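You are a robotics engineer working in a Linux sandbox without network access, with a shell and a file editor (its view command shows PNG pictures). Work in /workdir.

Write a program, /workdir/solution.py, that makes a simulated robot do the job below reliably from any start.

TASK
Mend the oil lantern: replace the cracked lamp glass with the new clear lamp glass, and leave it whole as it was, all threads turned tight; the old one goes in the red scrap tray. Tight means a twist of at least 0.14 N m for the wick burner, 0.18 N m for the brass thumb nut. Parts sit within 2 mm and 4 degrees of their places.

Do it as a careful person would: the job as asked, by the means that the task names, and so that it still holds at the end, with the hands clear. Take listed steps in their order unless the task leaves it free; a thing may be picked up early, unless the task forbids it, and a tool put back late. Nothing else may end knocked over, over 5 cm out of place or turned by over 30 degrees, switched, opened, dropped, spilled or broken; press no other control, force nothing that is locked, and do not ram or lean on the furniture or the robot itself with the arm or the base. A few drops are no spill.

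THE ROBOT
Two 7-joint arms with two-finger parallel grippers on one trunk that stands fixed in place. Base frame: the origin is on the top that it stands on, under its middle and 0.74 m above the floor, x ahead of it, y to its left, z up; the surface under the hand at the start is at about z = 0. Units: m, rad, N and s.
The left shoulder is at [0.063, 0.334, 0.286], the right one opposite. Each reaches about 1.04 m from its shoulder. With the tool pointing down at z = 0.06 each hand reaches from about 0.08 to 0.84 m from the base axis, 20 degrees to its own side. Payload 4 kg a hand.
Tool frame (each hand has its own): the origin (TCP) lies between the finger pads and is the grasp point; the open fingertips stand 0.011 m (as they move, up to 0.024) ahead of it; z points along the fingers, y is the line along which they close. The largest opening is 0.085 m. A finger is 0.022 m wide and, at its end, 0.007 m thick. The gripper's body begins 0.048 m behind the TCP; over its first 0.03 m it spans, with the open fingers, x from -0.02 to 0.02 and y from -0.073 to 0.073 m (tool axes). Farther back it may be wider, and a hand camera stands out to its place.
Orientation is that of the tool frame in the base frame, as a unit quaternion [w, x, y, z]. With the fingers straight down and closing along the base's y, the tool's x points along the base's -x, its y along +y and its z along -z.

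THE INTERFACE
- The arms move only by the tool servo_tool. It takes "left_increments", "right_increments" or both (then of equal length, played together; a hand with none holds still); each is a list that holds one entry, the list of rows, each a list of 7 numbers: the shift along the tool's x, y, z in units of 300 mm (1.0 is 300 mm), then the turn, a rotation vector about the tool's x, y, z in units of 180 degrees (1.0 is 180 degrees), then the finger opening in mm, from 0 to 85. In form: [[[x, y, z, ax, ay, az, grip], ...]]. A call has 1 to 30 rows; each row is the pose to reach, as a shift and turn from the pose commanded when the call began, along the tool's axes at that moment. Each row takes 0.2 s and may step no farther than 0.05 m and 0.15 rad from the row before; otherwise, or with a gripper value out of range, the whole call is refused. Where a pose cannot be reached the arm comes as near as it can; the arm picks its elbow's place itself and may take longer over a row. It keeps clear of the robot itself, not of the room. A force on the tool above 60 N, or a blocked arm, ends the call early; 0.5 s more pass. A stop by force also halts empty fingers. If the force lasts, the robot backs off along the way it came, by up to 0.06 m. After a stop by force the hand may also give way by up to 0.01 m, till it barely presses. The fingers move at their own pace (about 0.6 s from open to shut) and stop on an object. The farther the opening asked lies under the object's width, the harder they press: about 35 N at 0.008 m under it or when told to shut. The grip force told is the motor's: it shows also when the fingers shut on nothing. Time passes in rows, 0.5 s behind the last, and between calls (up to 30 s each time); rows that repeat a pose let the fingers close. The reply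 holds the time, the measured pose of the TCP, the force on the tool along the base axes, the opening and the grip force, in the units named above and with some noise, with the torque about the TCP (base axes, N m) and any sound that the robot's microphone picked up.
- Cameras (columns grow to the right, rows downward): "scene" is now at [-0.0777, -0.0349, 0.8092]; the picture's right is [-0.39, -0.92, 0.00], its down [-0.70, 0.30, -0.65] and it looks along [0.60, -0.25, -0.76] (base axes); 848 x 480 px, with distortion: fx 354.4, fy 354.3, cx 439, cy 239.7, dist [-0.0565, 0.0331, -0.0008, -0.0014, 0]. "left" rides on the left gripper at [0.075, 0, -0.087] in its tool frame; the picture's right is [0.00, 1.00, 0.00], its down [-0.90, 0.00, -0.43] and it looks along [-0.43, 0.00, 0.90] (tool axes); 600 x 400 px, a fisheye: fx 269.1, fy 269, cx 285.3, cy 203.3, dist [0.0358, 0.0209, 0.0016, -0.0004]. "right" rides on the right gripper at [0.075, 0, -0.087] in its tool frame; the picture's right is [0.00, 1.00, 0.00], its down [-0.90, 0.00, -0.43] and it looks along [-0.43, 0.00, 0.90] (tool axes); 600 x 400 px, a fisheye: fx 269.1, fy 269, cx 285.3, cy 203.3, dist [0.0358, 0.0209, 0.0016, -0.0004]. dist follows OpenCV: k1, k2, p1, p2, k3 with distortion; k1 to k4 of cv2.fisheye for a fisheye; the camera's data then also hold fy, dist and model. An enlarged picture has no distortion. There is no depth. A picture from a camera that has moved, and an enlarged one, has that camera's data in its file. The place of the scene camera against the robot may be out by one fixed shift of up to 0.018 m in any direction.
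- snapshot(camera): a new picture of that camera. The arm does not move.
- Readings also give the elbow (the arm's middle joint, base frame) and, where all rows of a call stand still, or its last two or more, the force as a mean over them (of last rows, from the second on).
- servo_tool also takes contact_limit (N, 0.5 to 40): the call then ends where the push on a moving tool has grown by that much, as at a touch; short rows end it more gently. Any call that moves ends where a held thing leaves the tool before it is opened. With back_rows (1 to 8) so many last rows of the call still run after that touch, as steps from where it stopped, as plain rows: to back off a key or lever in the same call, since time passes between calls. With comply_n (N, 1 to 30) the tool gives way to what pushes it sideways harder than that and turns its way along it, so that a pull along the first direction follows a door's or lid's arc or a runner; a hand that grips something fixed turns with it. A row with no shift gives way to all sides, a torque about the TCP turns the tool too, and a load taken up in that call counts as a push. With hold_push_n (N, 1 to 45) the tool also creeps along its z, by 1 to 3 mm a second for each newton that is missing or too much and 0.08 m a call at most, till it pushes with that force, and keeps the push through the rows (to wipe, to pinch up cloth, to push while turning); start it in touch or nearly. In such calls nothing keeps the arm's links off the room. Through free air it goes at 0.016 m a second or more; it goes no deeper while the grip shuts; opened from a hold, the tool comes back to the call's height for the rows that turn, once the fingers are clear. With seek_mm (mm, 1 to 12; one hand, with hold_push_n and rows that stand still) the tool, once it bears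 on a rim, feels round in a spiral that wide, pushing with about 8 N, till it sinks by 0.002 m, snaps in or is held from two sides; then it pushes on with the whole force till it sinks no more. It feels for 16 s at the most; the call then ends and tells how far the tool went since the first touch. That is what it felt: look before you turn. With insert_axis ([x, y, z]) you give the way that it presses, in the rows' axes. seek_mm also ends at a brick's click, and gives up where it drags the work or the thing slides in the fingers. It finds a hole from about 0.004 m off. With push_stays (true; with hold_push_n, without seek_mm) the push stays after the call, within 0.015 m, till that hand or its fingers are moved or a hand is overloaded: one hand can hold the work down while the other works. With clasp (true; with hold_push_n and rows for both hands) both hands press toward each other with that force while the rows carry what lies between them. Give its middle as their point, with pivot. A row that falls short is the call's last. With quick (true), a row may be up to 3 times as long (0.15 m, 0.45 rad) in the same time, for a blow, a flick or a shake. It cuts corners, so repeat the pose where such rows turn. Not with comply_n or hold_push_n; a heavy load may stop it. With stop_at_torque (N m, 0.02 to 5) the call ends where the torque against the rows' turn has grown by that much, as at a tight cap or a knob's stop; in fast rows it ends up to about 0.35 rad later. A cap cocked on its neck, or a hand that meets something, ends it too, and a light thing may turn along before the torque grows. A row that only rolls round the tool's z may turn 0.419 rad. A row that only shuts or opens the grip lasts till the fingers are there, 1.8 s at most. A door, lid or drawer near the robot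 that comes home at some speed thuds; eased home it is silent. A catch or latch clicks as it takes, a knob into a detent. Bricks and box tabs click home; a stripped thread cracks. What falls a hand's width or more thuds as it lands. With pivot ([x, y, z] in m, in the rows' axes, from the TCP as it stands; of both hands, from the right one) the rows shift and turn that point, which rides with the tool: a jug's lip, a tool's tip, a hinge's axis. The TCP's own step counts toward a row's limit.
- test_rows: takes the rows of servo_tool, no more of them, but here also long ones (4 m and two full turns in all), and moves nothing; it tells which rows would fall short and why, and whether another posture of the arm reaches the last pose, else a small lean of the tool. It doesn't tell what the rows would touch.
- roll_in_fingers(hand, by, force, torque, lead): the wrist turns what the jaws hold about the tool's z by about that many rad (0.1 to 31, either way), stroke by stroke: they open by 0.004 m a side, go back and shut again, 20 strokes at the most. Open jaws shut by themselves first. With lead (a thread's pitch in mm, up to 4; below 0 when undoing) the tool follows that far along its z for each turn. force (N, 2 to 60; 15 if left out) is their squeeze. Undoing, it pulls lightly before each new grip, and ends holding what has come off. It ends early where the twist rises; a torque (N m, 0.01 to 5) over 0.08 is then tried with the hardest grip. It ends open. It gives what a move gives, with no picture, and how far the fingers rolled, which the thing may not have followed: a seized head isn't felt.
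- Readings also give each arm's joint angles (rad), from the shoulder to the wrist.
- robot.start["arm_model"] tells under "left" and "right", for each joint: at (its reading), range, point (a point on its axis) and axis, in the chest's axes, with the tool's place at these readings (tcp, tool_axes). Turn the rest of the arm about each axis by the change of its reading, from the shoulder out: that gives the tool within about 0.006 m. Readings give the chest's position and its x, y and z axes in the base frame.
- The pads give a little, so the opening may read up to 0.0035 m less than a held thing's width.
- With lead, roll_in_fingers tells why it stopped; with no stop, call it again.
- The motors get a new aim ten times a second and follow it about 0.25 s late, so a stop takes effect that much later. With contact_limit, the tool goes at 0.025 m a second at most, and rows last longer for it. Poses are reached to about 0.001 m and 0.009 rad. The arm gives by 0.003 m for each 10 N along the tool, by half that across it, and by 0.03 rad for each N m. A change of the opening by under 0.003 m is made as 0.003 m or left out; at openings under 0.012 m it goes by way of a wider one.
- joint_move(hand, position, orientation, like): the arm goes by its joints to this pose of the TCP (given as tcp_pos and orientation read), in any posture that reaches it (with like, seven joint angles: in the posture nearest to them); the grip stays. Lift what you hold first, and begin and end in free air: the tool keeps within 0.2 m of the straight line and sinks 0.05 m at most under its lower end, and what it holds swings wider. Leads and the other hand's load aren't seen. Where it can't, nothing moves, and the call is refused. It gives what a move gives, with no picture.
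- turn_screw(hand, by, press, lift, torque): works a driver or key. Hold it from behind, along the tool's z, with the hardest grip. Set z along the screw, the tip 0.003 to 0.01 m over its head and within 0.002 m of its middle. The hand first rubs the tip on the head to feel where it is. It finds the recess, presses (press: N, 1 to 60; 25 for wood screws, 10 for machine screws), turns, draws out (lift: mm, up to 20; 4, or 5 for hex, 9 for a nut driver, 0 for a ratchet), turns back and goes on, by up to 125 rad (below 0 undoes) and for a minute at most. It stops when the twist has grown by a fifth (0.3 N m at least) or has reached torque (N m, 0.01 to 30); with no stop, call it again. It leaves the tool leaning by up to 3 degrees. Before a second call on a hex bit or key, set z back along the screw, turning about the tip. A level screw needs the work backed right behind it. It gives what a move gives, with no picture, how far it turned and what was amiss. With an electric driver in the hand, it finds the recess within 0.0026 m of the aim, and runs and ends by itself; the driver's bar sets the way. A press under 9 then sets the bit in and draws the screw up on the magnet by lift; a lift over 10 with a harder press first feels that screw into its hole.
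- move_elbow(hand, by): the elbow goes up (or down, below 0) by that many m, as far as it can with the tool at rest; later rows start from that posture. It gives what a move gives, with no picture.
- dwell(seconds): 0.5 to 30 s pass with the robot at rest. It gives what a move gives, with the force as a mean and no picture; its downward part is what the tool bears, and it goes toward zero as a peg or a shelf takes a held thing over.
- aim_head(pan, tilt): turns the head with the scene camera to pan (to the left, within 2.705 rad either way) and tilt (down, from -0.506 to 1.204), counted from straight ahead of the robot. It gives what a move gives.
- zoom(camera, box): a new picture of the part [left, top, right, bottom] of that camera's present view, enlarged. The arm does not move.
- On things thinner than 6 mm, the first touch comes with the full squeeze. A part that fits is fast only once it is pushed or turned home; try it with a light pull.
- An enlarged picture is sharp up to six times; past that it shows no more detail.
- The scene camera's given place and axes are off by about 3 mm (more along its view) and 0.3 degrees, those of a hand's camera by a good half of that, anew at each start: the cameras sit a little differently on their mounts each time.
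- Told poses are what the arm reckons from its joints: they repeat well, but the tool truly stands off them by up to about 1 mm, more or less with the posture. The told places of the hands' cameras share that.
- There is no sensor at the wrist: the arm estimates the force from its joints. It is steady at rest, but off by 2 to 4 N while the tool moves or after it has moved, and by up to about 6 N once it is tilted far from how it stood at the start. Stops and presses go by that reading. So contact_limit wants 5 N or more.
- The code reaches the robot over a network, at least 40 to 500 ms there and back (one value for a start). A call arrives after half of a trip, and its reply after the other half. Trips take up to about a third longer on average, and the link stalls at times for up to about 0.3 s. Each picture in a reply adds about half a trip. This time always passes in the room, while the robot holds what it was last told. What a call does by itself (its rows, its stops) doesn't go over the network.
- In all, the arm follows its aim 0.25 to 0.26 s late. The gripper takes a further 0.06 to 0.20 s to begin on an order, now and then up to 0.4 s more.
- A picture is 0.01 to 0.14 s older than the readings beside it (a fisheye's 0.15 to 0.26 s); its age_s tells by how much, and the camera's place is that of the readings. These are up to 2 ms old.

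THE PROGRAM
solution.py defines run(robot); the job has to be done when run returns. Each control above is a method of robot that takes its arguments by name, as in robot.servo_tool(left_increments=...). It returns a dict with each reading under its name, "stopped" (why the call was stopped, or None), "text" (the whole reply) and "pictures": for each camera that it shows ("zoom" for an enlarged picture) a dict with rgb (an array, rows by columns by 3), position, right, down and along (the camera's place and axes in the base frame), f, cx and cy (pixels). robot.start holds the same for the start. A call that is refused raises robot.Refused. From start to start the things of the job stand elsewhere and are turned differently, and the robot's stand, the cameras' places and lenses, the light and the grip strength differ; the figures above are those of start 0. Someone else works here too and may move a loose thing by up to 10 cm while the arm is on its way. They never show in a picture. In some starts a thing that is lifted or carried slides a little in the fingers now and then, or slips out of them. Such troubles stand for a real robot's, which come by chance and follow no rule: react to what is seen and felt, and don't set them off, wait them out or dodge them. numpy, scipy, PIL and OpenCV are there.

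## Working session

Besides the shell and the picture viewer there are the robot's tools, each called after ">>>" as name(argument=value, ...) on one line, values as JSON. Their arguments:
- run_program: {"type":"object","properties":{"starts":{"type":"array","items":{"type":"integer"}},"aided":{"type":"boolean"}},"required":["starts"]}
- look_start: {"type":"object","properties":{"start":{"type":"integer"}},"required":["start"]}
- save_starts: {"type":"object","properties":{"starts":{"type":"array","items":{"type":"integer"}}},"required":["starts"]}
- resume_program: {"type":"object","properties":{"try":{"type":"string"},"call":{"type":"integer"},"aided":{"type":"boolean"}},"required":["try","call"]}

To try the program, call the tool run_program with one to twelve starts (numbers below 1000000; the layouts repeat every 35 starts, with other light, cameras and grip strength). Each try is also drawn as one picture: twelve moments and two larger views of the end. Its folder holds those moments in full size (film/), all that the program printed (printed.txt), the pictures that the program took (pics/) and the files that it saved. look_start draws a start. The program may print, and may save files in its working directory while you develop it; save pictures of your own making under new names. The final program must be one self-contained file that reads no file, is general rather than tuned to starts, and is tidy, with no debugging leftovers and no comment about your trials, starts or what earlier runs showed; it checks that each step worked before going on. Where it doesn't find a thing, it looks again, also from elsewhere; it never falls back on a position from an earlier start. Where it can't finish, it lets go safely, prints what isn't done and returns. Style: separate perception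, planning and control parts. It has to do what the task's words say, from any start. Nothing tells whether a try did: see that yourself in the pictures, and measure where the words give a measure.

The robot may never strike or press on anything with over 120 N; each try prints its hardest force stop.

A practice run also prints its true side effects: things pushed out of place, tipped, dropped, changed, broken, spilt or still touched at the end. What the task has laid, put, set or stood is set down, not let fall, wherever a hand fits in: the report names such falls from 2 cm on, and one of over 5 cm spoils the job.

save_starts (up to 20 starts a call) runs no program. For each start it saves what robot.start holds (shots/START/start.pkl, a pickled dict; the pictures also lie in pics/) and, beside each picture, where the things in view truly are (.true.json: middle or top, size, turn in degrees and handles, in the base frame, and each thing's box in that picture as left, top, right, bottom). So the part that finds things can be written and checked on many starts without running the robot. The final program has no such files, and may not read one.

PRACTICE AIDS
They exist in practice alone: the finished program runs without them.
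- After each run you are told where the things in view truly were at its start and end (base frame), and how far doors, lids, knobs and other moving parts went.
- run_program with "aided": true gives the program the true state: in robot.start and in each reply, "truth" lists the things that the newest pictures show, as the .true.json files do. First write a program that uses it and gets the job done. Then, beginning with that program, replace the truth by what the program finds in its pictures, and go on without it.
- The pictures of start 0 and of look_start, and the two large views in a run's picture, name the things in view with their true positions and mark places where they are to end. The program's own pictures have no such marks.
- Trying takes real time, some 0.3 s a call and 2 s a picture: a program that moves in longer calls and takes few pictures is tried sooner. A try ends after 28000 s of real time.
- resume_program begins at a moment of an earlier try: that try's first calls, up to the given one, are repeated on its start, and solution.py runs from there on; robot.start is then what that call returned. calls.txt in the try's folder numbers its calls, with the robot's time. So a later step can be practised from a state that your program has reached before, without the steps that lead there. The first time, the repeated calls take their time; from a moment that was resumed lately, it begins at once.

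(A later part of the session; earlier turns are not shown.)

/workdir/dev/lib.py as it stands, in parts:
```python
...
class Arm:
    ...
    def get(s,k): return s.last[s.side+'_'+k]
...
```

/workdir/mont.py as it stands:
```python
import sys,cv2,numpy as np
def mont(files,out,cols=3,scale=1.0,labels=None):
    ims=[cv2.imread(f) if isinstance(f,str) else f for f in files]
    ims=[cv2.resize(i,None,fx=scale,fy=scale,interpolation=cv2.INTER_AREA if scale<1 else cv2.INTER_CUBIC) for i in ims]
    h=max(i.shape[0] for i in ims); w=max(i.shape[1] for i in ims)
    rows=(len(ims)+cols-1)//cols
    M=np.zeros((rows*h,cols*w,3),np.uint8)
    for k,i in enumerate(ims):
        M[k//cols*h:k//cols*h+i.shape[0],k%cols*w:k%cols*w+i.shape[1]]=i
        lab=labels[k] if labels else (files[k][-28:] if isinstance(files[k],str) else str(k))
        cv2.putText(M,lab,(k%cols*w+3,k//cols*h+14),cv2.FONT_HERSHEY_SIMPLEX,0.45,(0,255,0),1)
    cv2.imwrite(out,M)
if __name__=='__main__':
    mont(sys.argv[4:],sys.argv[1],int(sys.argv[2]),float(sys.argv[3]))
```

View /workdir/v/m.png

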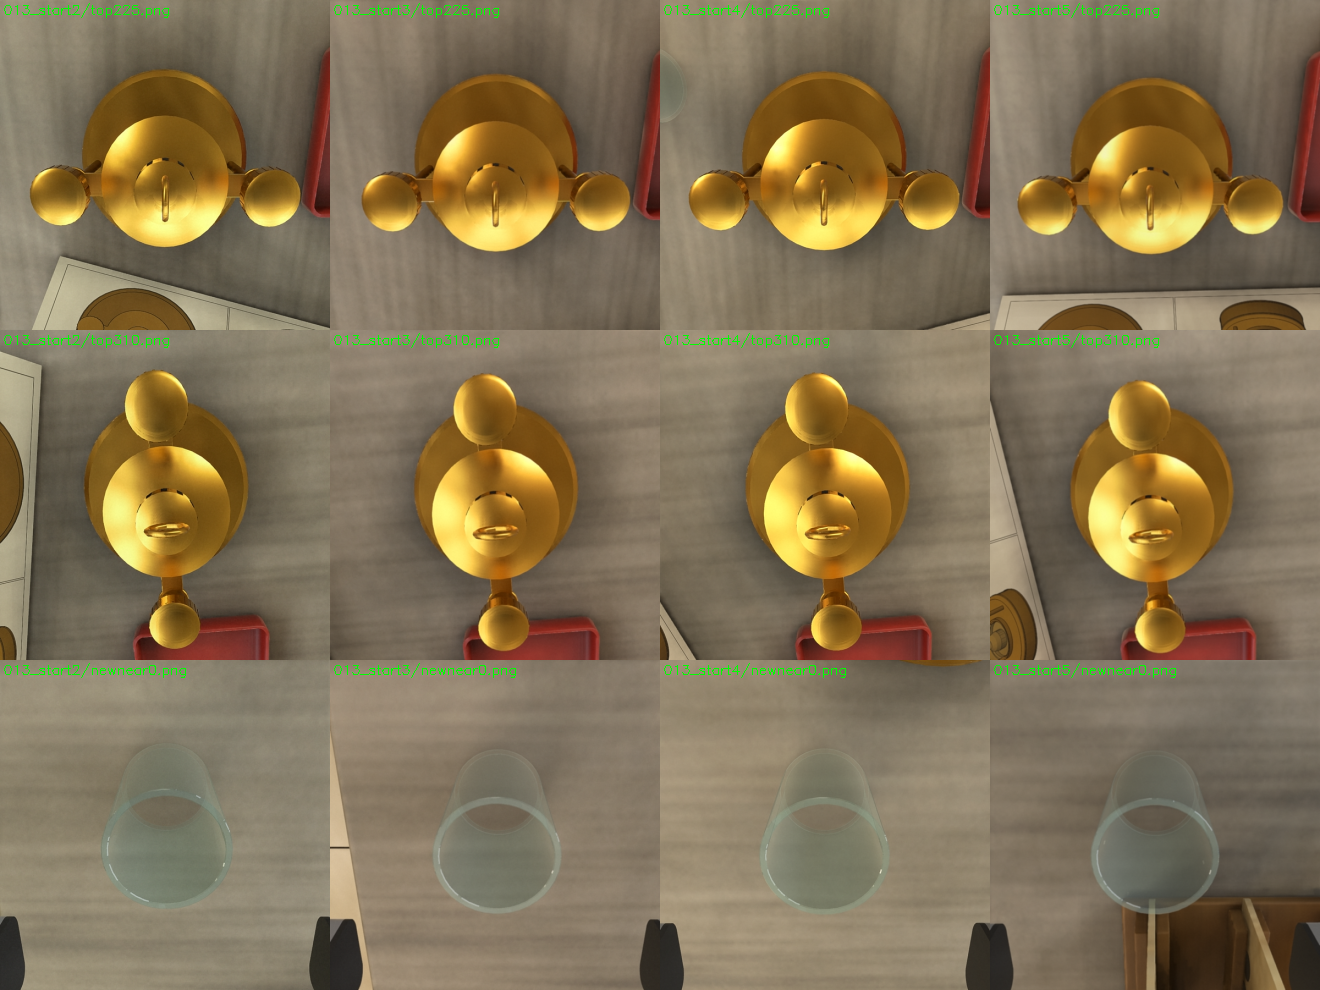

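View /workdir/v/m2.png

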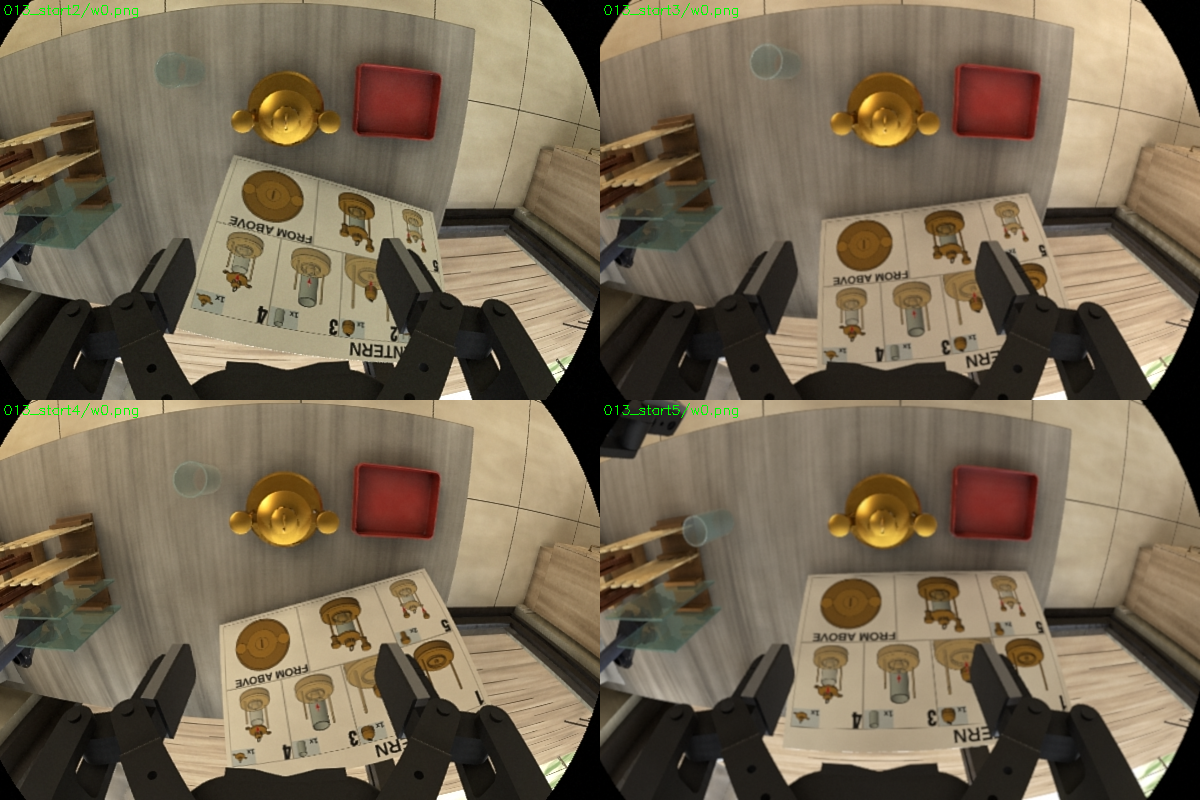

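```bash
cd /workdir; cat > t2.py <<'EOF'
import pickle,numpy as np,cv2
from mont import mont
ims=[]
for s in (2,3,5):
    p=pickle.load(open(f'runs/013_start{s}/w0.pkl','rb')); a=cv2.GaussianBlur(p['rgb'].astype(np.float32),(0,0),1.2)+4
    R,G,B=a[...,0],a[...,1],a[...,2]
    g=np.log(G/R); y=np.log(G/B); l=np.log(G)
    box=(slice(20,60),slice(240,420))
    g0,y0,l0=[np.median(x[box]) for x in (g,y,l)]
    print(s,g0,y0,np.exp(l0),g[box].std(),y[box].std())
    f=lambda x,k:cv2.applyColorMap(np.clip(128+x*k,0,255).astype(np.uint8),cv2.COLORMAP_JET)
    ims+=[f(g-g0,900),f(y-y0,400),f(l-l0,200)]
mont(ims,'v/m.png',3,0.75)
EOF
python3 t2.py
```

```text
2 -0.069723755 0.17489782 115.34121 0.014458285 0.012839046
3 -0.114928305 0.16739523 120.42693 0.012195044 0.010502552
5 -0.09343527 0.1506403 110.67117 0.0118237315 0.010065036
```

View /workdir/v/m.png

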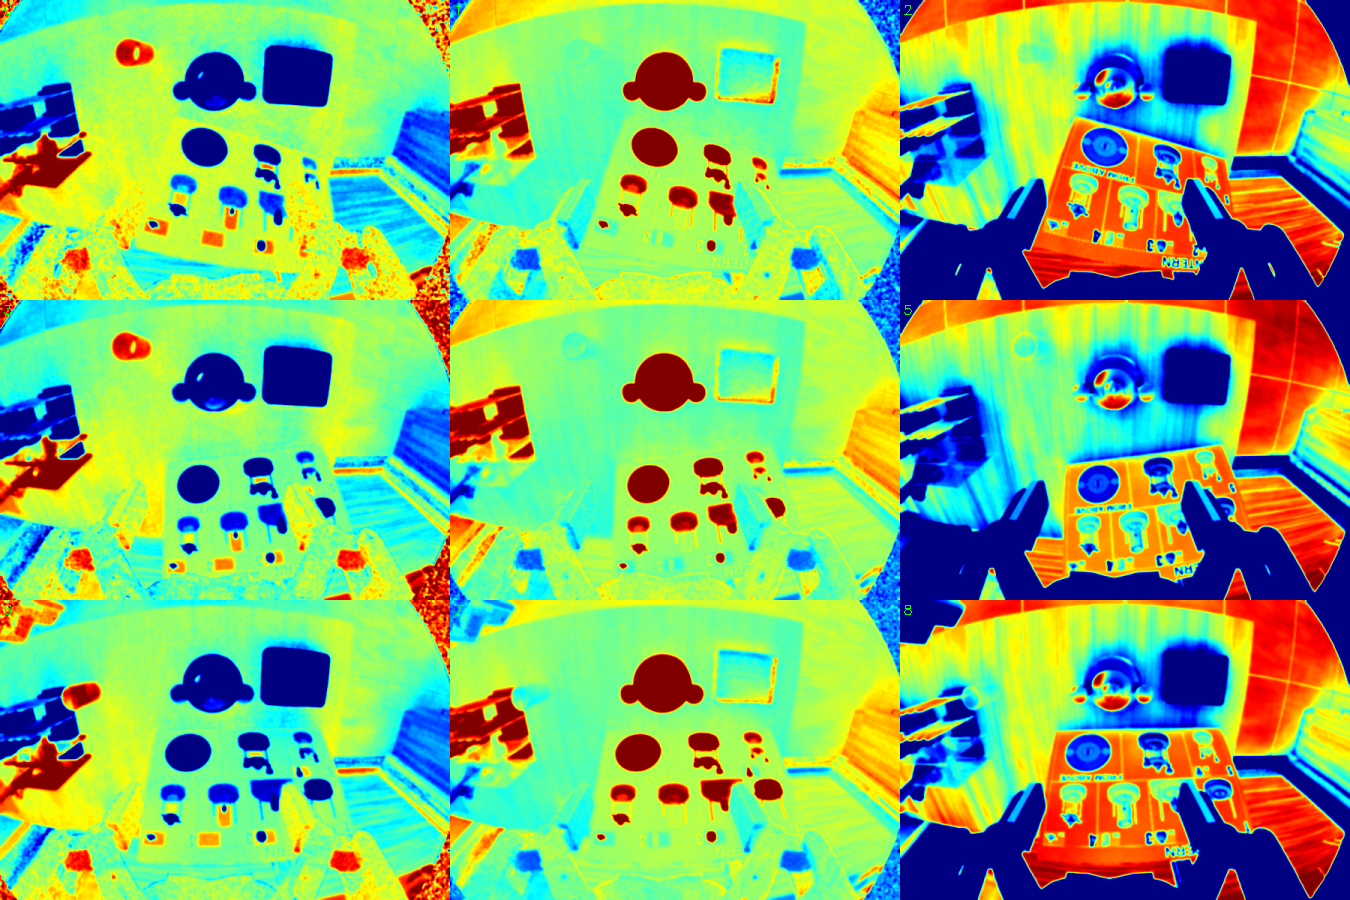

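```bash
mkdir -p /workdir/src; cd /workdir; cat > src/a_head.py <<'EOF'
"""Replace the cracked glass of an oil lantern with the clear one.

The left hand steadies the tank while threads are turned. The right hand looks, takes the
lantern apart, sets the old glass in the scrap tray and builds the lantern up again.
Lengths are in metres, angles in degrees, places in the base frame.
"""
from functools import cached_property

import cv2
import numpy as np
from scipy.optimize import least_squares
from scipy.spatial.transform import Rotation

# ======================================================================================
# Geometry, and the shapes of the parts
# ======================================================================================

UP = np.array([0.0, 0.0, 1.0])
FLAT = np.array([1.0, 1.0, 0.0])


def turn(axis, degrees):
    return Rotation.from_euler(axis, degrees, degrees=True).as_matrix()


def heading(degrees):
    return turn("z", degrees)[:, 0]


def bearing(vector):
    return np.degrees(np.arctan2(vector[1], vector[0])) % 360


def wrapped(degrees, period=360):
    return (degrees + period / 2) % period - period / 2


def apart(a, b):
    """Distance of two points as seen from above."""
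    return float(np.hypot(*(a - b)[:2]))


class Pose:
    """A frame: its origin p and its axes as the columns of R."""

    def __init__(self, p=(0.0, 0.0, 0.0), R=np.eye(3)):
        self.p, self.R = np.array(p, float), np.array(R, float)

    def __matmul__(self, other):
        return Pose(self.place(other.p), self.R @ other.R)

    def place(self, points):
        return np.asarray(points) @ self.R.T + self.p

    def inverse(self):
        return Pose(-self.R.T @ self.p, self.R.T)

    def shifted(self, by):
        return Pose(self.p + by, self.R)

    def nudged(self, six):
        """Shifted by the first three numbers and turned by the rotation vector of the rest."""
        return Pose(self.p + six[:3], Rotation.from_rotvec(six[3:]).as_matrix() @ self.R)

    @property
    def yaw(self):
        return bearing(self.R[:, 0])

    @property
    def tilt(self):
        return np.degrees(np.arccos(np.clip(self.R[2, 2], -1, 1)))


def upright(p, yaw=0.0):
    return Pose(p, turn("z", yaw))


def lathe(*profile, x=0.0, z=0.0):
    """Corner points of a convex round solid; the profile lists (radius, height)."""
    angle = np.linspace(0, 2 * np.pi, 40, endpoint=False)
    return np.concatenate([np.c_[x + r * np.cos(angle), r * np.sin(angle), np.full(40, z + h)] for r, h in profile])


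def block(xs, ys, zs):
    return np.array([(x, y, z) for x in xs for y in ys for z in zs], float)


# A shape is a list of convex solids; its origin lies in the middle of its foot.
ROD_OFFSET, ROD_TOP = 0.049, 0.142
TANK_RADIUS, TANK_TOP = 0.061, 0.036
GLASS_RADIUS, GLASS_HEIGHT = 0.026, 0.090
HOOD_SEAT, NUT_SEAT = 0.120, 0.129

TANK = [lathe((0.058, 0.0), (TANK_RADIUS, 0.003), (TANK_RADIUS, 0.033), (0.058, TANK_TOP))] + [
    lathe((0.00275, TANK_TOP), (0.00275, ROD_TOP), x=side * ROD_OFFSET) for side in (-1, 1)]
HOOD = [lathe((0.034, 0.0), (0.034, 0.006), (0.015, 0.018)),
        lathe((0.015, 0.018), (0.015, 0.033), (0.004, 0.039)),
        lathe((0.0105, -0.0012), (0.0105, 0.0012)) @ turn("y", 90) + 0.0475 * UP,
        block((-0.043, 0.043), (-0.0055, 0.0055), (0.006, 0.009))] + [
    lathe((0.0088, 0.006), (0.0088, 0.009), x=side * ROD_OFFSET) for side in (-1, 1)]
NUT = [lathe((0.0075, 0.0), (0.0075, 0.021)), lathe((0.013, 0.021), (0.013, 0.036))]
GLASS = [lathe((GLASS_RADIUS, 0.0), (GLASS_RADIUS, GLASS_HEIGHT))]
TRAY = [np.r_[block((-0.071, 0.071), (-0.056, 0.056), (0.0,)), block((-0.075, 0.075), (-0.060, 0.060), (0.030,))]]


def placed(shape, pose):
    return [pose.place(solid) for solid in shape]


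def finger_shape(opening):
    """What the fingers and the palm hide from the hand's camera, in the tool frame."""
    half = opening / 2
    return [block((-0.025, 0.025), (-0.075, 0.075), (-0.045, -0.06))] + [
        np.r_[block((-0.012, 0.012), (side * half, side * (half + 0.010)), (0.024,)),
              block((-0.020, 0.020), (side * half, side * 0.078), (-0.048,))] for side in (-1, 1)]
EOF
cat > src/b_perception.py <<'EOF'


# ======================================================================================
# Perception
# ======================================================================================

class View:
    """A picture, its camera, and maps of how much each pixel looks like each material."""

    def __init__(self, picture, tool=None, opening=0.0):
        self.picture, self.tool = picture, tool
        self.size = picture["rgb"].shape[1::-1]
        self.focal = np.array([picture["f"], picture.get("fy", picture["f"])])
        self.centre = np.array([picture["cx"], picture["cy"]])
        self.told = Pose(picture["position"], np.array([picture["right"], picture["down"], picture["along"]]).T)
        self.camera = self.told
        self.fingers = [] if tool is None else placed(finger_shape(opening), tool)

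    def remount(self, error):
        """Correct the camera's place by how it sits on the hand (six numbers, tool axes)."""
        self.camera = self.told.nudged(np.r_[self.tool.R @ error[:3], self.tool.R @ error[3:]])
        return self

    def project(self, points):
        local = (np.asarray(points) - self.camera.p) @ self.camera.R
        across, depth = local[..., :2], local[..., 2:]
        k = self.picture.get("dist")
        if self.picture.get("model") == "fisheye":
            radius = np.linalg.norm(across, axis=-1, keepdims=True) + 1e-12
            angle = np.arctan2(radius, depth)
            across = across / radius * angle * np.polyval([*k[::-1], 1], angle ** 2)
        else:
            across = across / np.maximum(depth, 1e-3)
            if k is not None:
                across = across * np.polyval([k[4], k[1], k[0], 1], np.sum(across ** 2, axis=-1, keepdims=True))
        return self.centre + self.focal * across

    def shows(self, pixels, border=0):
        return np.all((pixels >= border) & (pixels <= np.array(self.size) - 1 - border), axis=-1)

    def pixels_per_metre(self, point):
        return self.focal[0] / np.linalg.norm(point - self.camera.p)

    def cover(self, solids, grow=0):
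        """Mask of the pixels that the solids cover."""
        mask = np.zeros(self.size[::-1], np.uint8)
        for solid in solids:
            pixels = np.clip(self.project(solid), -2e4, 2e4)
            cv2.fillConvexPoly(mask, cv2.convexHull(np.round(pixels * 8).astype(np.int32)), 1, shift=3)
        return cv2.dilate(mask, disc(grow)) if grow else mask

    @cached_property
    def hidden(self):
        return self.cover(self.fingers, 2)

    @cached_property
    def tones(self):
        """Greenness, yellowness and brightness (logarithms), counted from the grey table's."""
        red, green, blue = np.log(cv2.GaussianBlur(self.picture["rgb"].astype(np.float32), (0, 0), 1.0) + 4).transpose(2, 0, 1)
        tones = np.dstack([green - red, green - blue, green])
        grey = (np.abs(tones[..., 0] + 0.08) < 0.2) & (np.abs(tones[..., 1] - 0.15) < 0.25) & (green > 4.1)
        return tones - np.median(tones[grey] if grey.any() else tones.reshape(-1, 3), axis=0)

    def material(self, name):
        green, yellow, bright = self.tones.transpose(2, 0, 1)
        if name == "brass":
            return ramp(yellow, 0.10, 0.50) * ramp(green, -0.95, -0.70)
        if name == "red":
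            return ramp(-green, 0.25, 0.75) * ramp(-yellow, -0.45, -0.25)
        if name == "clear":
            return ramp(green, 0.0, 0.11) * ramp(bright, -0.9, -0.6)
        return ramp(-bright, 0.25, 0.85) * ramp(green, -0.6, -0.35)


def ramp(values, low, high):
    return np.clip((values - low) / (high - low), 0, 1)


def disc(radius):
    return cv2.getStructuringElement(cv2.MORPH_ELLIPSE, (2 * int(radius) + 1,) * 2)


def sample(image, pixels):
    """Interpolated values at a two-dimensional array of pixels."""
    return cv2.remap(image, pixels.astype(np.float32), None, cv2.INTER_LINEAR, borderMode=cv2.BORDER_REPLICATE)


def outline(view, shape, pose, spacing=0.0015):
    """Points of the shape (own frame) on its visible outline, and the outward normals in the picture."""
    projected = [view.project(solid).astype(np.float32) for solid in placed(shape, pose)]
    corners = [cv2.convexHull(pixels, returnPoints=False)[:, 0] for pixels in projected]
    step = max(1.5, spacing * view.pixels_per_metre(pose.p))
    points, normals = [], []
    for index, (solid, pixels, ring) in enumerate(zip(shape, projected, corners)):
        ring = np.r_[ring, ring[0]]
        sides = np.diff(pixels[ring], axis=0)
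        lengths = np.linalg.norm(sides, axis=1) + 1e-9
        run = np.r_[0, np.cumsum(lengths)]
        at = np.arange(step / 2, min(run[-1], 400 * step), step)
        side = np.searchsorted(run, at) - 1
        share = ((at - run[side]) / lengths[side])[:, None]
        point = solid[ring[side]] * (1 - share) + solid[ring[side + 1]] * share
        normal = sides[side][:, ::-1] * [1, -1] / lengths[side, None]
        beyond = view.project(pose.place(point)) + normal * step / 2
        keep = view.shows(beyond, 3)
        column, row = np.round(beyond[keep]).astype(int).T
        others = view.cover(placed(shape[:index] + shape[index + 1:], pose))
        keep[keep] = (others[row, column] == 0) & (view.hidden[row, column] == 0)
        points.append(point[keep])
        normals.append(normal[keep])
    return np.concatenate(points), np.concatenate(normals)


def find_edges(likeness, pixels, normals, reach):
    """Where, along each normal, the material ends: the offset, and how clear that edge is."""
    width = 4
    offsets = np.arange(-int(reach) - width - 1, int(reach) + width + 2)
    profiles = sample(likeness, pixels[:, None] + offsets[None, :, None] * normals[:, None])
    taps = np.arange(-width, width + 1)
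    kernel = -taps * np.exp(-0.5 * (taps / 2.0) ** 2)
    fall = cv2.filter2D(profiles, -1, kernel[None] / kernel[:width].sum())[:, width:-width]
    offsets = offsets[width:-width]
    best = 1 + np.argmax((fall * (1 - 0.5 * (offsets / offsets[-1]) ** 2))[:, 1:-1], axis=1)
    before, peak, after = (fall[np.arange(len(best)), best + k] for k in (-1, 0, 1))
    fine = np.clip(0.5 * (before - after) / np.minimum(before - 2 * peak + after, -1e-6), -1, 1)
    return offsets[best] + fine, peak


class Fit:
    """A fitted pose, the share of its outline that was seen there, and the camera's mounting error."""

    def __init__(self, pose, match=0.0, mount=None):
        self.pose, self.match, self.mount = pose, match, mount


def fit_outline(views, shape, material, guess, freedom, reach=0.008, calibrate=False):
    """Move a shape from the guess until its outline lies on the material's edges in all views.

    Freedom tells how far off each of the guess's six numbers may be; zero holds one fixed.
    With calibrate, the place of the camera on the hand is fitted along with the pose.
    """
    scale = np.r_[freedom, MOUNT_DOUBT * calibrate, 0.0003]
    free = np.flatnonzero(scale)
    likeness = [view.material(material) for view in views]

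    def unpack(values):
        full = np.zeros(13)
        full[free] = values * scale[free]
        if calibrate:
            for view in views:
                view.remount(full[6:12])
        return guess.nudged(full[:6]), full[6:12], full[12]

    def misses(values, edges):
        pose, _, swell = unpack(values)
        return np.concatenate([(np.sum((view.project(pose.place(points)) - seen) * normals, axis=1) / zoom + swell) / 0.0003
                               for view, points, normals, seen, zoom in edges])

    values = np.zeros(len(free))
    for span in np.r_[np.geomspace(reach, 0.0015, 5), 0.0015]:
        pose = unpack(values)[0]
        edges, count = [], 0
        for view, image in zip(views, likeness):
            points, normals = outline(view, shape, pose)
            if len(points):
                pixels = view.project(pose.place(points))
                zoom = view.focal[0] / np.linalg.norm(pose.place(points) - view.camera.p, axis=1)
                offset, strength = find_edges(image, pixels, normals, max(3, span * zoom.mean()))
                keep = strength > 0.15
                edges.append((view, points[keep], normals[keep], (pixels + offset[:, None] * normals)[keep], zoom[keep]))
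                count += len(points)
        if sum(len(edge[1]) for edge in edges) < 15:
            return Fit(guess)
        values = least_squares(lambda v: np.r_[misses(v, edges), v], values, loss="cauchy",
                               f_scale=span / 0.0012, max_nfev=8).x
    slack = max(0.0009, 1.2 / min(edge[4].mean() for edge in edges if len(edge[4])))
    match = np.sum(np.abs(misses(values, edges)) * 0.0003 < slack) / count
    pose, mount, _ = unpack(values)
    return Fit(pose, match, mount)


MOUNT_DOUBT = np.array([0.002, 0.002, 0.002, 0.003, 0.003, 0.003])
ON_TABLE = np.array([0.02, 0.02, 0, 0, 0, 0])
ON_TABLE_TURNED = np.array([0.02, 0.02, 0, 0, 0, 0.3])
EOF
cat > dev/pt.py <<'EOF'
import pickle,time,sys,glob,json
exec(open('/workdir/src/a_head.py').read()+open('/workdir/src/b_perception.py').read())
sys.path.insert(0,'/workdir')
from mont import mont
np.set_printoptions(precision=2,suppress=True,linewidth=200)
def load(f,opening=0.085):
    p=pickle.load(open(f,'rb'))
    tool=Pose(*p['tcp']) if 'tcp' in p else None
    return View(p,tool,opening)
def draw(v,shape,pose,im=None,col=(0,255,0)):
    im=v.picture['rgb'][:,:,::-1].copy() if im is None else im
    pts,n=outline(v,shape,pose); px=v.project(pose.place(pts))
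    for p,q in zip(px,n): cv2.line(im,tuple(np.round(p).astype(int)),tuple(np.round(p+2*q).astype(int)),col,1)
    return im
def lantern(hood=True,nuts=(-1,1)):
    s=list(TANK)
    if hood: s+=placed(HOOD,upright(HOOD_SEAT*UP))
    for k in nuts: s+=placed(NUT,upright([k*ROD_OFFSET,0,NUT_SEAT]))
    return s
EOF
cat > t3.py <<'EOF'
exec(open('dev/pt.py').read())
ims=[]
for s in (2,3,4,5):
    vs=[load(f'runs/013_start{s}/top{y}.pkl') for y in (225,310,135)]
    g=upright([0.555,-0.265,0],131); sh=lantern()
    for v in vs:
        f=fit_outline([v],sh,'brass',g,ON_TABLE_TURNED); print('  ',f.pose.p*1000,round(f.pose.yaw,2),round(f.match,2))
    t=time.time(); f=fit_outline(vs,sh,'brass',g,ON_TABLE_TURNED,calibrate=True); print(s,f.pose.p*1000,round(f.pose.yaw,2),round(f.match,2),f.mount*1000,round(time.time()-t,2))
    for v in vs:
        h=fit_outline([v],sh,'brass',g,ON_TABLE_TURNED); print('  ',h.pose.p*1000,round(h.pose.yaw,2),round(h.match,2))
    if s==2: ims+=[draw(v,sh,f.pose) for v in vs[:2]]
mont(ims,'v/m.png',2,1)
EOF
python3 t3.py
```

```text
   [ 562.1  -258.33    0.  ] 134.95 0.81
   [ 555.74 -258.32    0.  ] 134.84 0.84
   [ 561.67 -265.17    0.  ] 134.87 0.83
2 [ 558.44 -261.76    0.  ] 125.05 0.85 [ -3.9    5.67   1.62  -2.1   -4.58 171.26] 0.21
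   [ 558.64 -261.6     0.  ] 125.14 0.85
   [ 558.45 -261.86    0.  ] 124.96 0.86
   [ 558.38 -261.73    0.  ] 125.07 0.86
   [ 560.84 -260.08    0.  ] 135.03 0.8
   [ 557.01 -258.15    0.  ] 134.79 0.76
   [ 558.84 -263.44    0.  ] 135.27 0.82
3 [ 557.95 -260.97    0.  ] 135.28 0.84 [-1.31 -0.24  0.78  3.21 -4.77 -0.98] 0.21
   [ 558.21 -261.05    0.  ] 135.25 0.82
   [ 557.79 -261.      0.  ] 135.14 0.86
   [ 557.8  -260.74    0.  ] 135.22 0.87
   [ 560.54 -258.76    0.  ] 135.04 0.75
   [ 557.03 -258.94    0.  ] 134.98 0.83
   [ 560.64 -262.38    0.  ] 135.05 0.8
4 [ 558.66 -260.67    0.  ] 135.18 0.84 [-1.05 -0.35  1.94 -1.43 -6.19 -1.13] 0.2
   [ 558.77 -260.69    0.  ] 135.2 0.82
   [ 558.63 -260.7     0.  ] 135.11 0.84
   [ 558.61 -260.57    0.  ] 135.1 0.83
   [ 557.07 -259.72    0.  ] 135.35 0.81
   [ 555.68 -262.77    0.  ] 135.15 0.83
   [ 559.78 -260.94    0.  ] 135.23 0.83
5 [ 557.85 -261.9     0.  ] 135.13 0.83 [ 0.07  1.45 -0.32 -2.36 -2.9   1.41] 0.19
   [ 558.06 -261.73    0.  ] 135.16 0.81
   [ 557.86 -262.05    0.  ] 134.97 0.86
   [ 557.68 -261.83    0.  ] 135.21 0.84
```

View /workdir/v/m.png

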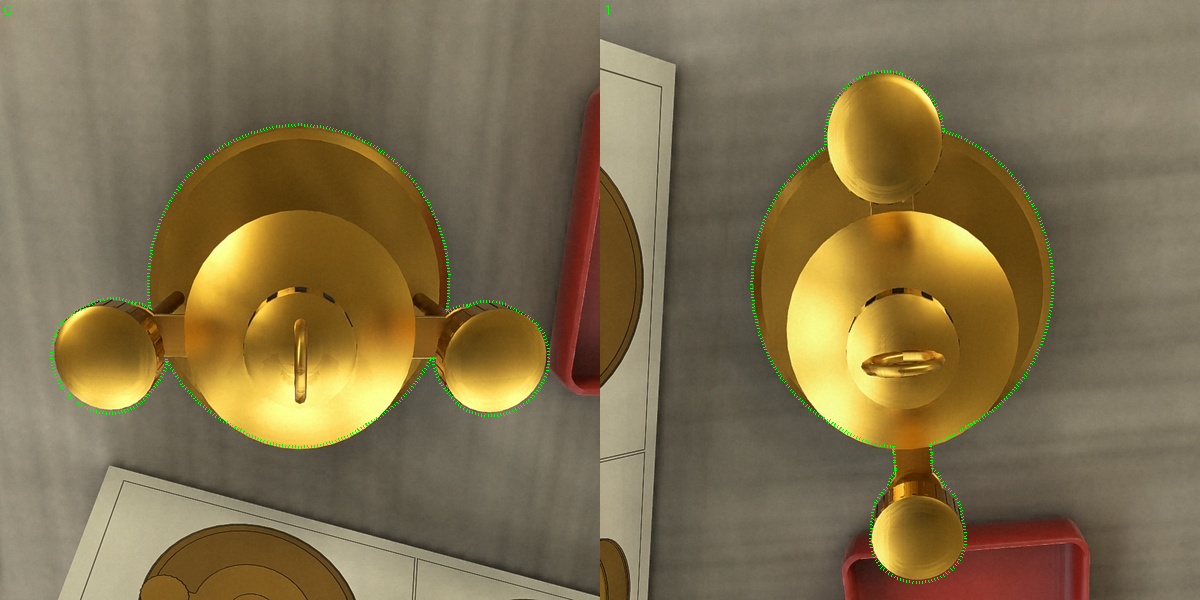

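```bash
cd /workdir; python3 - <<'EOF'
s=open('src/b_perception.py').read()
a=s.index('def fit_outline'); 
new='''def fit_outline(views, shape, material, guess, freedom, reach=0.008, calibrate=False):
    """Move a shape from the guess until its outline lies on the material's edges in all views.

    Freedom tells how far off each of the guess's six numbers may be; zero holds one fixed.
    With calibrate, the place of the camera on the hand is fitted along with the pose.
    """
    doubt = np.r_[freedom, MOUNT_DOUBT * calibrate, EDGE_DOUBT]
    free = np.flatnonzero(doubt)
    likeness = [view.material(material) for view in views]

    def unpack(values):
        full = np.zeros(13)
        full[free] = values * doubt[free]
        if calibrate:
            for view in views:
                view.remount(full[6:12])
        return guess.nudged(full[:6]), full[6:12], full[12]

    def misses(values, edges):
        pose, _, swell = unpack(values)
        return np.concatenate([np.sum((view.project(pose.place(points)) - seen) * normals, axis=1) / zoom + swell
                               for view, points, normals, seen, zoom in edges])

    values = np.zeros(len(free))
    for span in np.r_[np.geomspace(reach, 0.0015, 5), 0.0015]:
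        pose = unpack(values)[0]
        edges, expected = [], 0
        for view, image in zip(views, likeness):
            points, normals = outline(view, shape, pose)
            if len(points):
                pixels = view.project(pose.place(points))
                zoom = view.focal[0] / np.linalg.norm(pose.place(points) - view.camera.p, axis=1)
                offset, strength = find_edges(image, pixels, normals, max(3, span * zoom.mean()))
                keep = strength > 0.15
                edges.append((view, points[keep], normals[keep], (pixels + offset[:, None] * normals)[keep], zoom[keep]))
                expected += len(points)
        if sum(len(edge[1]) for edge in edges) < 15:
            return Fit(guess)
        for _ in range(3):
            miss = misses(values, edges)
            slopes = np.array([misses(values + 0.01 * step, edges) - miss for step in np.eye(len(free))]) / 0.01
            weights = 1 / (1 + (miss / (span / 4)) ** 2) / (3 * EDGE_DOUBT) ** 2
            values -= np.linalg.solve(slopes * weights @ slopes.T + np.eye(len(free)), slopes * weights @ miss + values)
    slack = max(0.0008, 1.2 / np.concatenate([edge[4] for edge in edges]).mean())
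    pose, mount, _ = unpack(values)
    return Fit(pose, np.sum(np.abs(misses(values, edges)) < slack) / expected, mount)


EDGE_DOUBT = 0.0002
MOUNT_DOUBT = np.array([0.002, 0.002, 0.002, 0.003, 0.003, 0.003])
ON_TABLE = np.array([0.02, 0.02, 0, 0, 0, 0])
ON_TABLE_TURNED = np.array([0.02, 0.02, 0, 0, 0, 0.3])
'''
open('src/b_perception.py','w').write(s[:a]+new)
EOF
python3 t3.py | grep -v '^  '; ls runs/00[4-7]*/*.pkl | sed 's/runs\///' | tr '\n' ' '
```

```text
2 [ 558.51 -261.77    0.  ] 134.83 0.83 [-3.5  -0.78  1.61 -2.2  -4.47  0.56] 0.14
3 [ 557.95 -260.97    0.  ] 135.23 0.82 [-1.34 -0.23  0.77  3.14 -4.63 -0.19] 0.13
4 [ 558.66 -260.66    0.  ] 135.12 0.82 [-1.09 -0.3   1.92 -1.39 -6.05 -0.21] 0.15
5 [ 557.85 -261.9     0.  ] 135.19 0.83 [ 0.04  1.42 -0.31 -2.32 -2.79  0.22] 0.14
004_start0/l0.pkl 004_start0/l1.pkl 004_start0/z0.pkl 004_start0/z1.pkl 004_start0/z2.pkl 004_start0/z3.pkl 004_start0/z4.pkl 005_start0/l0.pkl 005_start0/l1.pkl 005_start0/z0.pkl 005_start0/z1.pkl 005_start0/z2.pkl 005_start0/z3.pkl 005_start0/z4.pkl 005_start0/z5.pkl 006_start0/r0.pkl 006_start0/r1.pkl 006_start0/r2.pkl 006_start0/z0.pkl 007_start1/l0.pkl 007_start1/l1.pkl 007_start1/r0.pkl 007_start1/s0.pkl 007_start1/s1.pkl 
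```

```bash
cd /workdir; cat > t4.py <<'EOF'
exec(open('dev/pt.py').read())
D=dict(tr=61,tc=3,tz=36,tb=3,rr=2.75,hr=34,h0=0,h1=6,er=8.8,aw=5.5,ez0=6,ez1=9,nr=13,nc=0.5,nz0=21,nz1=36,sr=7.5,ro=49,nb=0.3)
def shapes(D):
    d={k:v/1000 for k,v in D.items()}; g=type('G',(),d)
    T=[lathe((g.tr-g.tb,0),(g.tr,g.tb),(g.tr,g.tz-g.tc),(g.tr-g.tc,g.tz))]+[lathe((g.rr,0.036),(g.rr,0.142),x=k*g.ro) for k in (-1,1)]
    H=[lathe((g.hr,g.h0),(g.hr,g.h1),(0.015,0.018)),HOOD[1],HOOD[2],block((-0.043,0.043),(-g.aw,g.aw),(g.ez0,g.ez1))]+[lathe((g.er,g.ez0),(g.er,g.ez1),x=k*g.ro) for k in (-1,1)]
    N=[lathe((g.sr,0),(g.sr,0.021)),lathe((g.nr-g.nb,g.nz0),(g.nr,g.nz0+g.nb),(g.nr,g.nz1-g.nc),(g.nr-g.nc,g.nz1))]
    hs=placed(H,upright(HOOD_SEAT*UP)); ns=sum([placed(N,upright([k*g.ro,0,NUT_SEAT])) for k in (-1,1)],[])
    return dict(whole=T+hs+ns,nonuts=T+hs,tank=T,hood=H,nut=N)
def tool_of(p,zoomed=True):
    return None
sets=[]
for s in (2,3,4,5): sets.append(([load(f'runs/013_start{s}/top{y}.pkl') for y in (225,310,135)],'whole',upright([0.5586,-0.2616,0],135),True))
F=np.array([0.02,0.02,0.002,0,0,0.3]); C=upright([0.5586,-0.2616,0],135)
for n,k,g in [('top1','nonuts',C),('hoodnear','nonuts',C),('top3','tank',C),('burner','tank',C),('burner2','tank',C),('burner3','tank',C),('hoodtable','hood',upright([0.396,-0.042,0],135)),('nuttable-1','nut',upright([0.449,-0.244,0])),('nuttable1','nut',upright([0.570,-0.379,0]))]:
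    sets.append(([load(f'runs/010_start1/{n}.pkl')],k,g,False))
for n in ('004_start0/z0','004_start0/z1','004_start0/z2','005_start0/z0','005_start0/z1','005_start0/z2','005_start0/z3'):
    sets.append(([load(f'runs/{n}.pkl')],'whole',C,False))
def sdf(v):
    m=cv2.resize(v.material('brass'),None,fx=3,fy=3,interpolation=cv2.INTER_LINEAR)>0.5
    d=cv2.distanceTransform((~m).astype(np.uint8),2,5)-cv2.distanceTransform(m.astype(np.uint8),2,5)
    return cv2.resize(d,v.size,interpolation=cv2.INTER_AREA)/3
for vs,*_ in sets:
    for v in vs: v.sdf=sdf(v)
def refit(D,show=False):
    S=shapes(D); out=[]
    for vs,k,g,cal in sets:
        f=fit_outline(vs,S[k],'brass',g,ON_TABLE_TURNED if cal else F,calibrate=cal); out.append(f.pose)
        if show: print(k,f.pose.p*1000,round(f.pose.yaw,2),round(f.match,2))
        vs[0].m=f.match
    return out
def cost(D,poses):
    S=shapes(D); c=0
    for (vs,k,*_),p in zip(sets,poses):
        if vs[0].m<0.5: continue
        for v in vs:
            pts,_=outline(v,S[k],p); W=p.place(pts); z=v.focal[0]/np.linalg.norm(W-v.camera.p,axis=1)
            e=sample(v.sdf,v.project(W)[None])[0]/z*1000; e=e-np.clip(np.median(e),-0.15,0.15)
            c+=np.mean(np.log1p((np.clip(e,-1.5,1.5)/0.3)**2))
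    return c
for it in range(4):
    P=refit(D,it==0); c0=cost(D,P)
    for k in D:
        st=(0.25 if k in('tr','rr','hr','er','aw','nr','sr','ro') else 0.8)*(1 if it<2 else 0.5)
        for sg in (1,-1):
            mv=False
            while True:
                E=dict(D); E[k]+=sg*st
                if k in('tc','tb','nc','nb') and E[k]<0: break
                c=cost(E,P)
                if c<c0-0.003: D,c0,mv=E,c,True
                else: break
            if mv: break
    print(round(c0,2),{k:round(v,2) for k,v in D.items()})
P=refit(D,True); S=shapes(D)
mont([draw(sets[i][0][0],S[sets[i][1]],P[i]) for i in (5,8,10,11,13,16)],'v/m.png',3,0.75)
EOF
timeout 560 python3 t4.py
```

```text
whole [ 558.52 -261.78    0.  ] 134.84 0.84
whole [ 557.96 -260.98    0.  ] 135.22 0.83
whole [ 558.67 -260.67    0.  ] 135.13 0.83
whole [ 557.86 -261.91    0.  ] 135.19 0.83
nonuts [ 563.31 -260.47   -0.42] 135.9 0.73
nonuts [ 563.02 -260.36    2.36] 135.11 0.56
tank [ 563.52 -260.5    -2.54] 134.75 0.93
tank [ 563.48 -260.63   -4.07] 135.02 0.82
tank [ 562.41 -261.61   -3.78] 135.02 0.89
tank [ 562.9  -260.66   -3.47] 135.5 0.95
hood [399.7  -42.66   0.06] 135.27 0.69
nut [ 451.46 -248.24   -1.76] 3.42 0.99
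nut [ 571.27 -382.69   -2.5 ] 11.1 1.0
whole [ 556.04 -259.55   -2.15] 134.57 0.88
whole [ 559.9  -258.56   -0.07] 134.68 0.69
whole [ 560.95 -248.74   11.29] 133.7 0.6
whole [ 558.82 -260.45   -1.24] 134.03 0.63
whole [ 556.82 -263.95   -1.85] 136.47 0.62
whole [ 555.78 -266.35   -1.8 ] 138.19 0.64
whole [ 560.12 -258.1     1.71] 132.1 0.72
26.36 {'tr': 61, 'tc': 3, 'tz': 36, 'tb': 2.2, 'rr': 2.75, 'hr': 35.25, 'h0': 0.8, 'h1': 6, 'er': 8.8, 'aw': 6.0, 'ez0': 6, 'ez1': 7.4, 'nr': 12.75, 'nc': 0.5, 'nz0': 23.4, 'nz1': 36, 'sr': 7.25, 'ro': 49, 'nb': 0.3}
24.52 {'tr': 61, 'tc': 3, 'tz': 36, 'tb': 2.2, 'rr': 2.75, 'hr': 35.25, 'h0': 1.6, 'h1': 6, 'er': 8.8, 'aw': 6.0, 'ez0': 6, 'ez1': 8.2, 'nr': 12.75, 'nc': 0.5, 'nz0': 23.4, 'nz1': 36, 'sr': 7.25, 'ro': 49, 'nb': 0.3}
24.12 {'tr': 61, 'tc': 3.4, 'tz': 36, 'tb': 1.8, 'rr': 2.75, 'hr': 35.25, 'h0': 2.0, 'h1': 6, 'er': 8.68, 'aw': 6.0, 'ez0': 6.4, 'ez1': 8.2, 'nr': 12.75, 'nc': 0.5, 'nz0': 23.4, 'nz1': 36, 'sr': 7.25, 'ro': 49, 'nb': 0.3}
23.63 {'tr': 61, 'tc': 3.4, 'tz': 36, 'tb': 1.4, 'rr': 2.75, 'hr': 35.25, 'h0': 2.8, 'h1': 6, 'er': 8.68, 'aw': 6.0, 'ez0': 6.4, 'ez1': 9.0, 'nr': 12.75, 'nc': 0.5, 'nz0': 23.4, 'nz1': 36, 'sr': 7.12, 'ro': 49, 'nb': 0.7}
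whole [ 558.53 -261.79    0.  ] 134.85 0.98
whole [ 557.94 -261.03    0.  ] 135.14 0.97
whole [ 558.67 -260.72    0.  ] 135.09 0.98
whole [ 557.85 -261.93    0.  ] 135.2 0.98
nonuts [ 563.22 -260.51    0.46] 135.4 0.85
nonuts [ 562.9  -260.53    0.55] 135.12 0.64
tank [ 563.51 -260.51   -2.26] 134.73 0.93
tank [ 563.47 -260.65   -3.71] 135.02 0.82
tank [ 562.41 -261.61   -3.4 ] 135.03 0.89
tank [ 562.86 -260.73   -3.13] 135.39 0.96
hood [399.11 -43.38  -2.51] 135.09 0.8
nut [ 451.82 -248.63   -1.08] 345.0 0.97
nut [ 571.92 -383.33   -1.06] 344.06 1.0
whole [ 557.28 -259.28   -3.31] 134.43 0.96
whole [ 560.4  -260.17   -1.37] 134.85 0.76
whole [ 560.66 -248.67   12.71] 133.11 0.67
whole [ 558.4  -261.21   -1.01] 134.61 0.65
whole [ 557.05 -263.44   -1.33] 136.1 0.68
whole [ 557.84 -262.7    -1.73] 135.31 0.7
whole [ 558.07 -261.7    -1.55] 134.68 0.78
```

View /workdir/v/m.png

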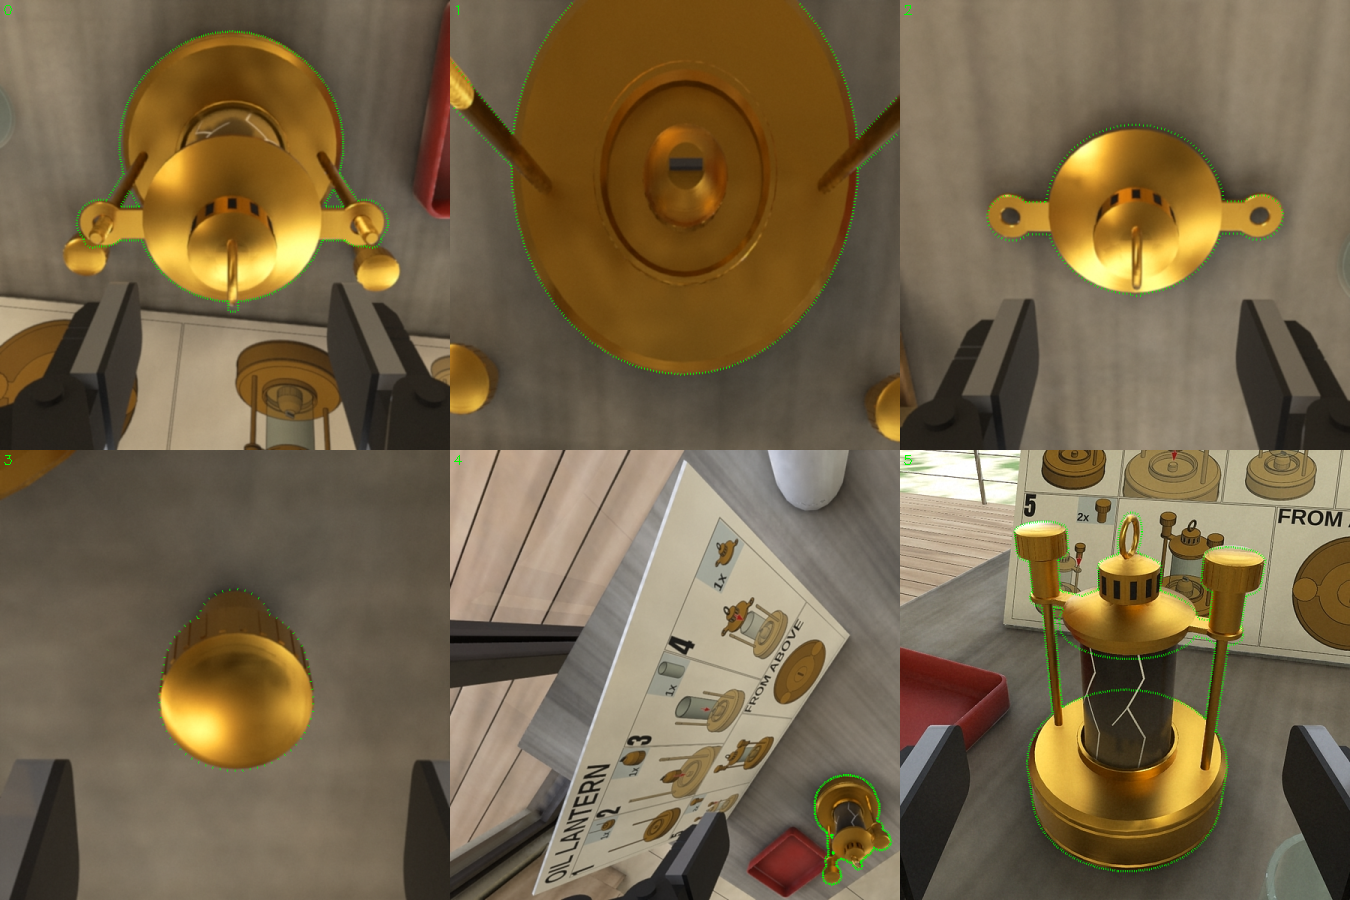

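```bash
cd /workdir; sed -i 's/^D=dict.*/D=dict(tr=61,tc=3.4,tz=36,tb=1.4,rr=2.75,hr=34,h0=6,h1=9,er=8.7,aw=6,ez0=6.2,ez1=9,nr=12.8,nc=0.5,nz0=23,nz1=36,sr=7.2,ro=49,nb=0.3)/; s/(0.015,0.018)),HOOD\[1\]/(0.015,0.020)),HOOD[1]/; s/range(4):/range(3):/; s/P=refit(D,it==0)/P=refit(D)/' t4.py; timeout 560 python3 t4.py; python3 - <<'EOF'
import cv2
a=cv2.imread('/workdir/runs/005_start0/z0.png'); m=cv2.imread('/workdir/v/m.png')
cv2.imwrite('/workdir/v/m2.png',cv2.resize(m[450:800,980:1300],None,fx=2.5,fy=2.5,interpolation=cv2.INTER_CUBIC))
EOF
```

```text
23.01 {'tr': 61, 'tc': 3.4, 'tz': 36, 'tb': 1.4, 'rr': 2.75, 'hr': 34.25, 'h0': 7.6, 'h1': 9, 'er': 8.7, 'aw': 6, 'ez0': 6.2, 'ez1': 9.8, 'nr': 12.8, 'nc': 0.5, 'nz0': 23.8, 'nz1': 36, 'sr': 7.2, 'ro': 49, 'nb': 0.3}
22.55 {'tr': 61, 'tc': 3.4, 'tz': 36, 'tb': 1.4, 'rr': 2.75, 'hr': 34.5, 'h0': 8.4, 'h1': 8.2, 'er': 8.7, 'aw': 6, 'ez0': 7.0, 'ez1': 9.8, 'nr': 12.8, 'nc': 0.5, 'nz0': 23.8, 'nz1': 36, 'sr': 7.2, 'ro': 49, 'nb': 0.3}
22.16 {'tr': 61, 'tc': 3.4, 'tz': 36, 'tb': 1.0, 'rr': 2.75, 'hr': 34.62, 'h0': 8.4, 'h1': 8.2, 'er': 8.82, 'aw': 6, 'ez0': 7.4, 'ez1': 9.8, 'nr': 12.8, 'nc': 0.5, 'nz0': 23.8, 'nz1': 36, 'sr': 7.08, 'ro': 49, 'nb': 0.7}
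whole [ 558.53 -261.78    0.  ] 134.85 0.98
whole [ 557.95 -261.04    0.  ] 135.14 0.98
whole [ 558.67 -260.72    0.  ] 135.09 0.99
whole [ 557.85 -261.92    0.  ] 135.2 0.98
nonuts [ 563.34 -260.52   -0.13] 135.65 0.9
nonuts [ 562.97 -260.44   -0.37] 135.15 0.7
tank [ 563.51 -260.51   -2.26] 134.73 0.93
tank [ 563.46 -260.65   -3.71] 135.03 0.82
tank [ 562.41 -261.61   -3.4 ] 135.03 0.89
tank [ 562.84 -260.75   -3.14] 135.37 0.96
hood [399.59 -42.87  -3.81] 135.06 1.0
nut [ 451.88 -248.7    -1.05] 349.11 0.99
nut [ 572.01 -383.43   -0.92] 353.85 0.97
whole [ 557.39 -259.21   -3.44] 134.35 0.96
whole [ 560.54 -260.7    -1.89] 135.03 0.78
whole [ 562.13 -249.22   11.06] 133.09 0.67
whole [ 557.99 -262.01   -2.13] 135.12 0.69
whole [ 557.22 -263.17   -2.18] 135.89 0.68
whole [ 557.65 -263.04   -1.78] 135.57 0.65
whole [ 558.22 -261.44   -0.82] 134.49 0.79
```

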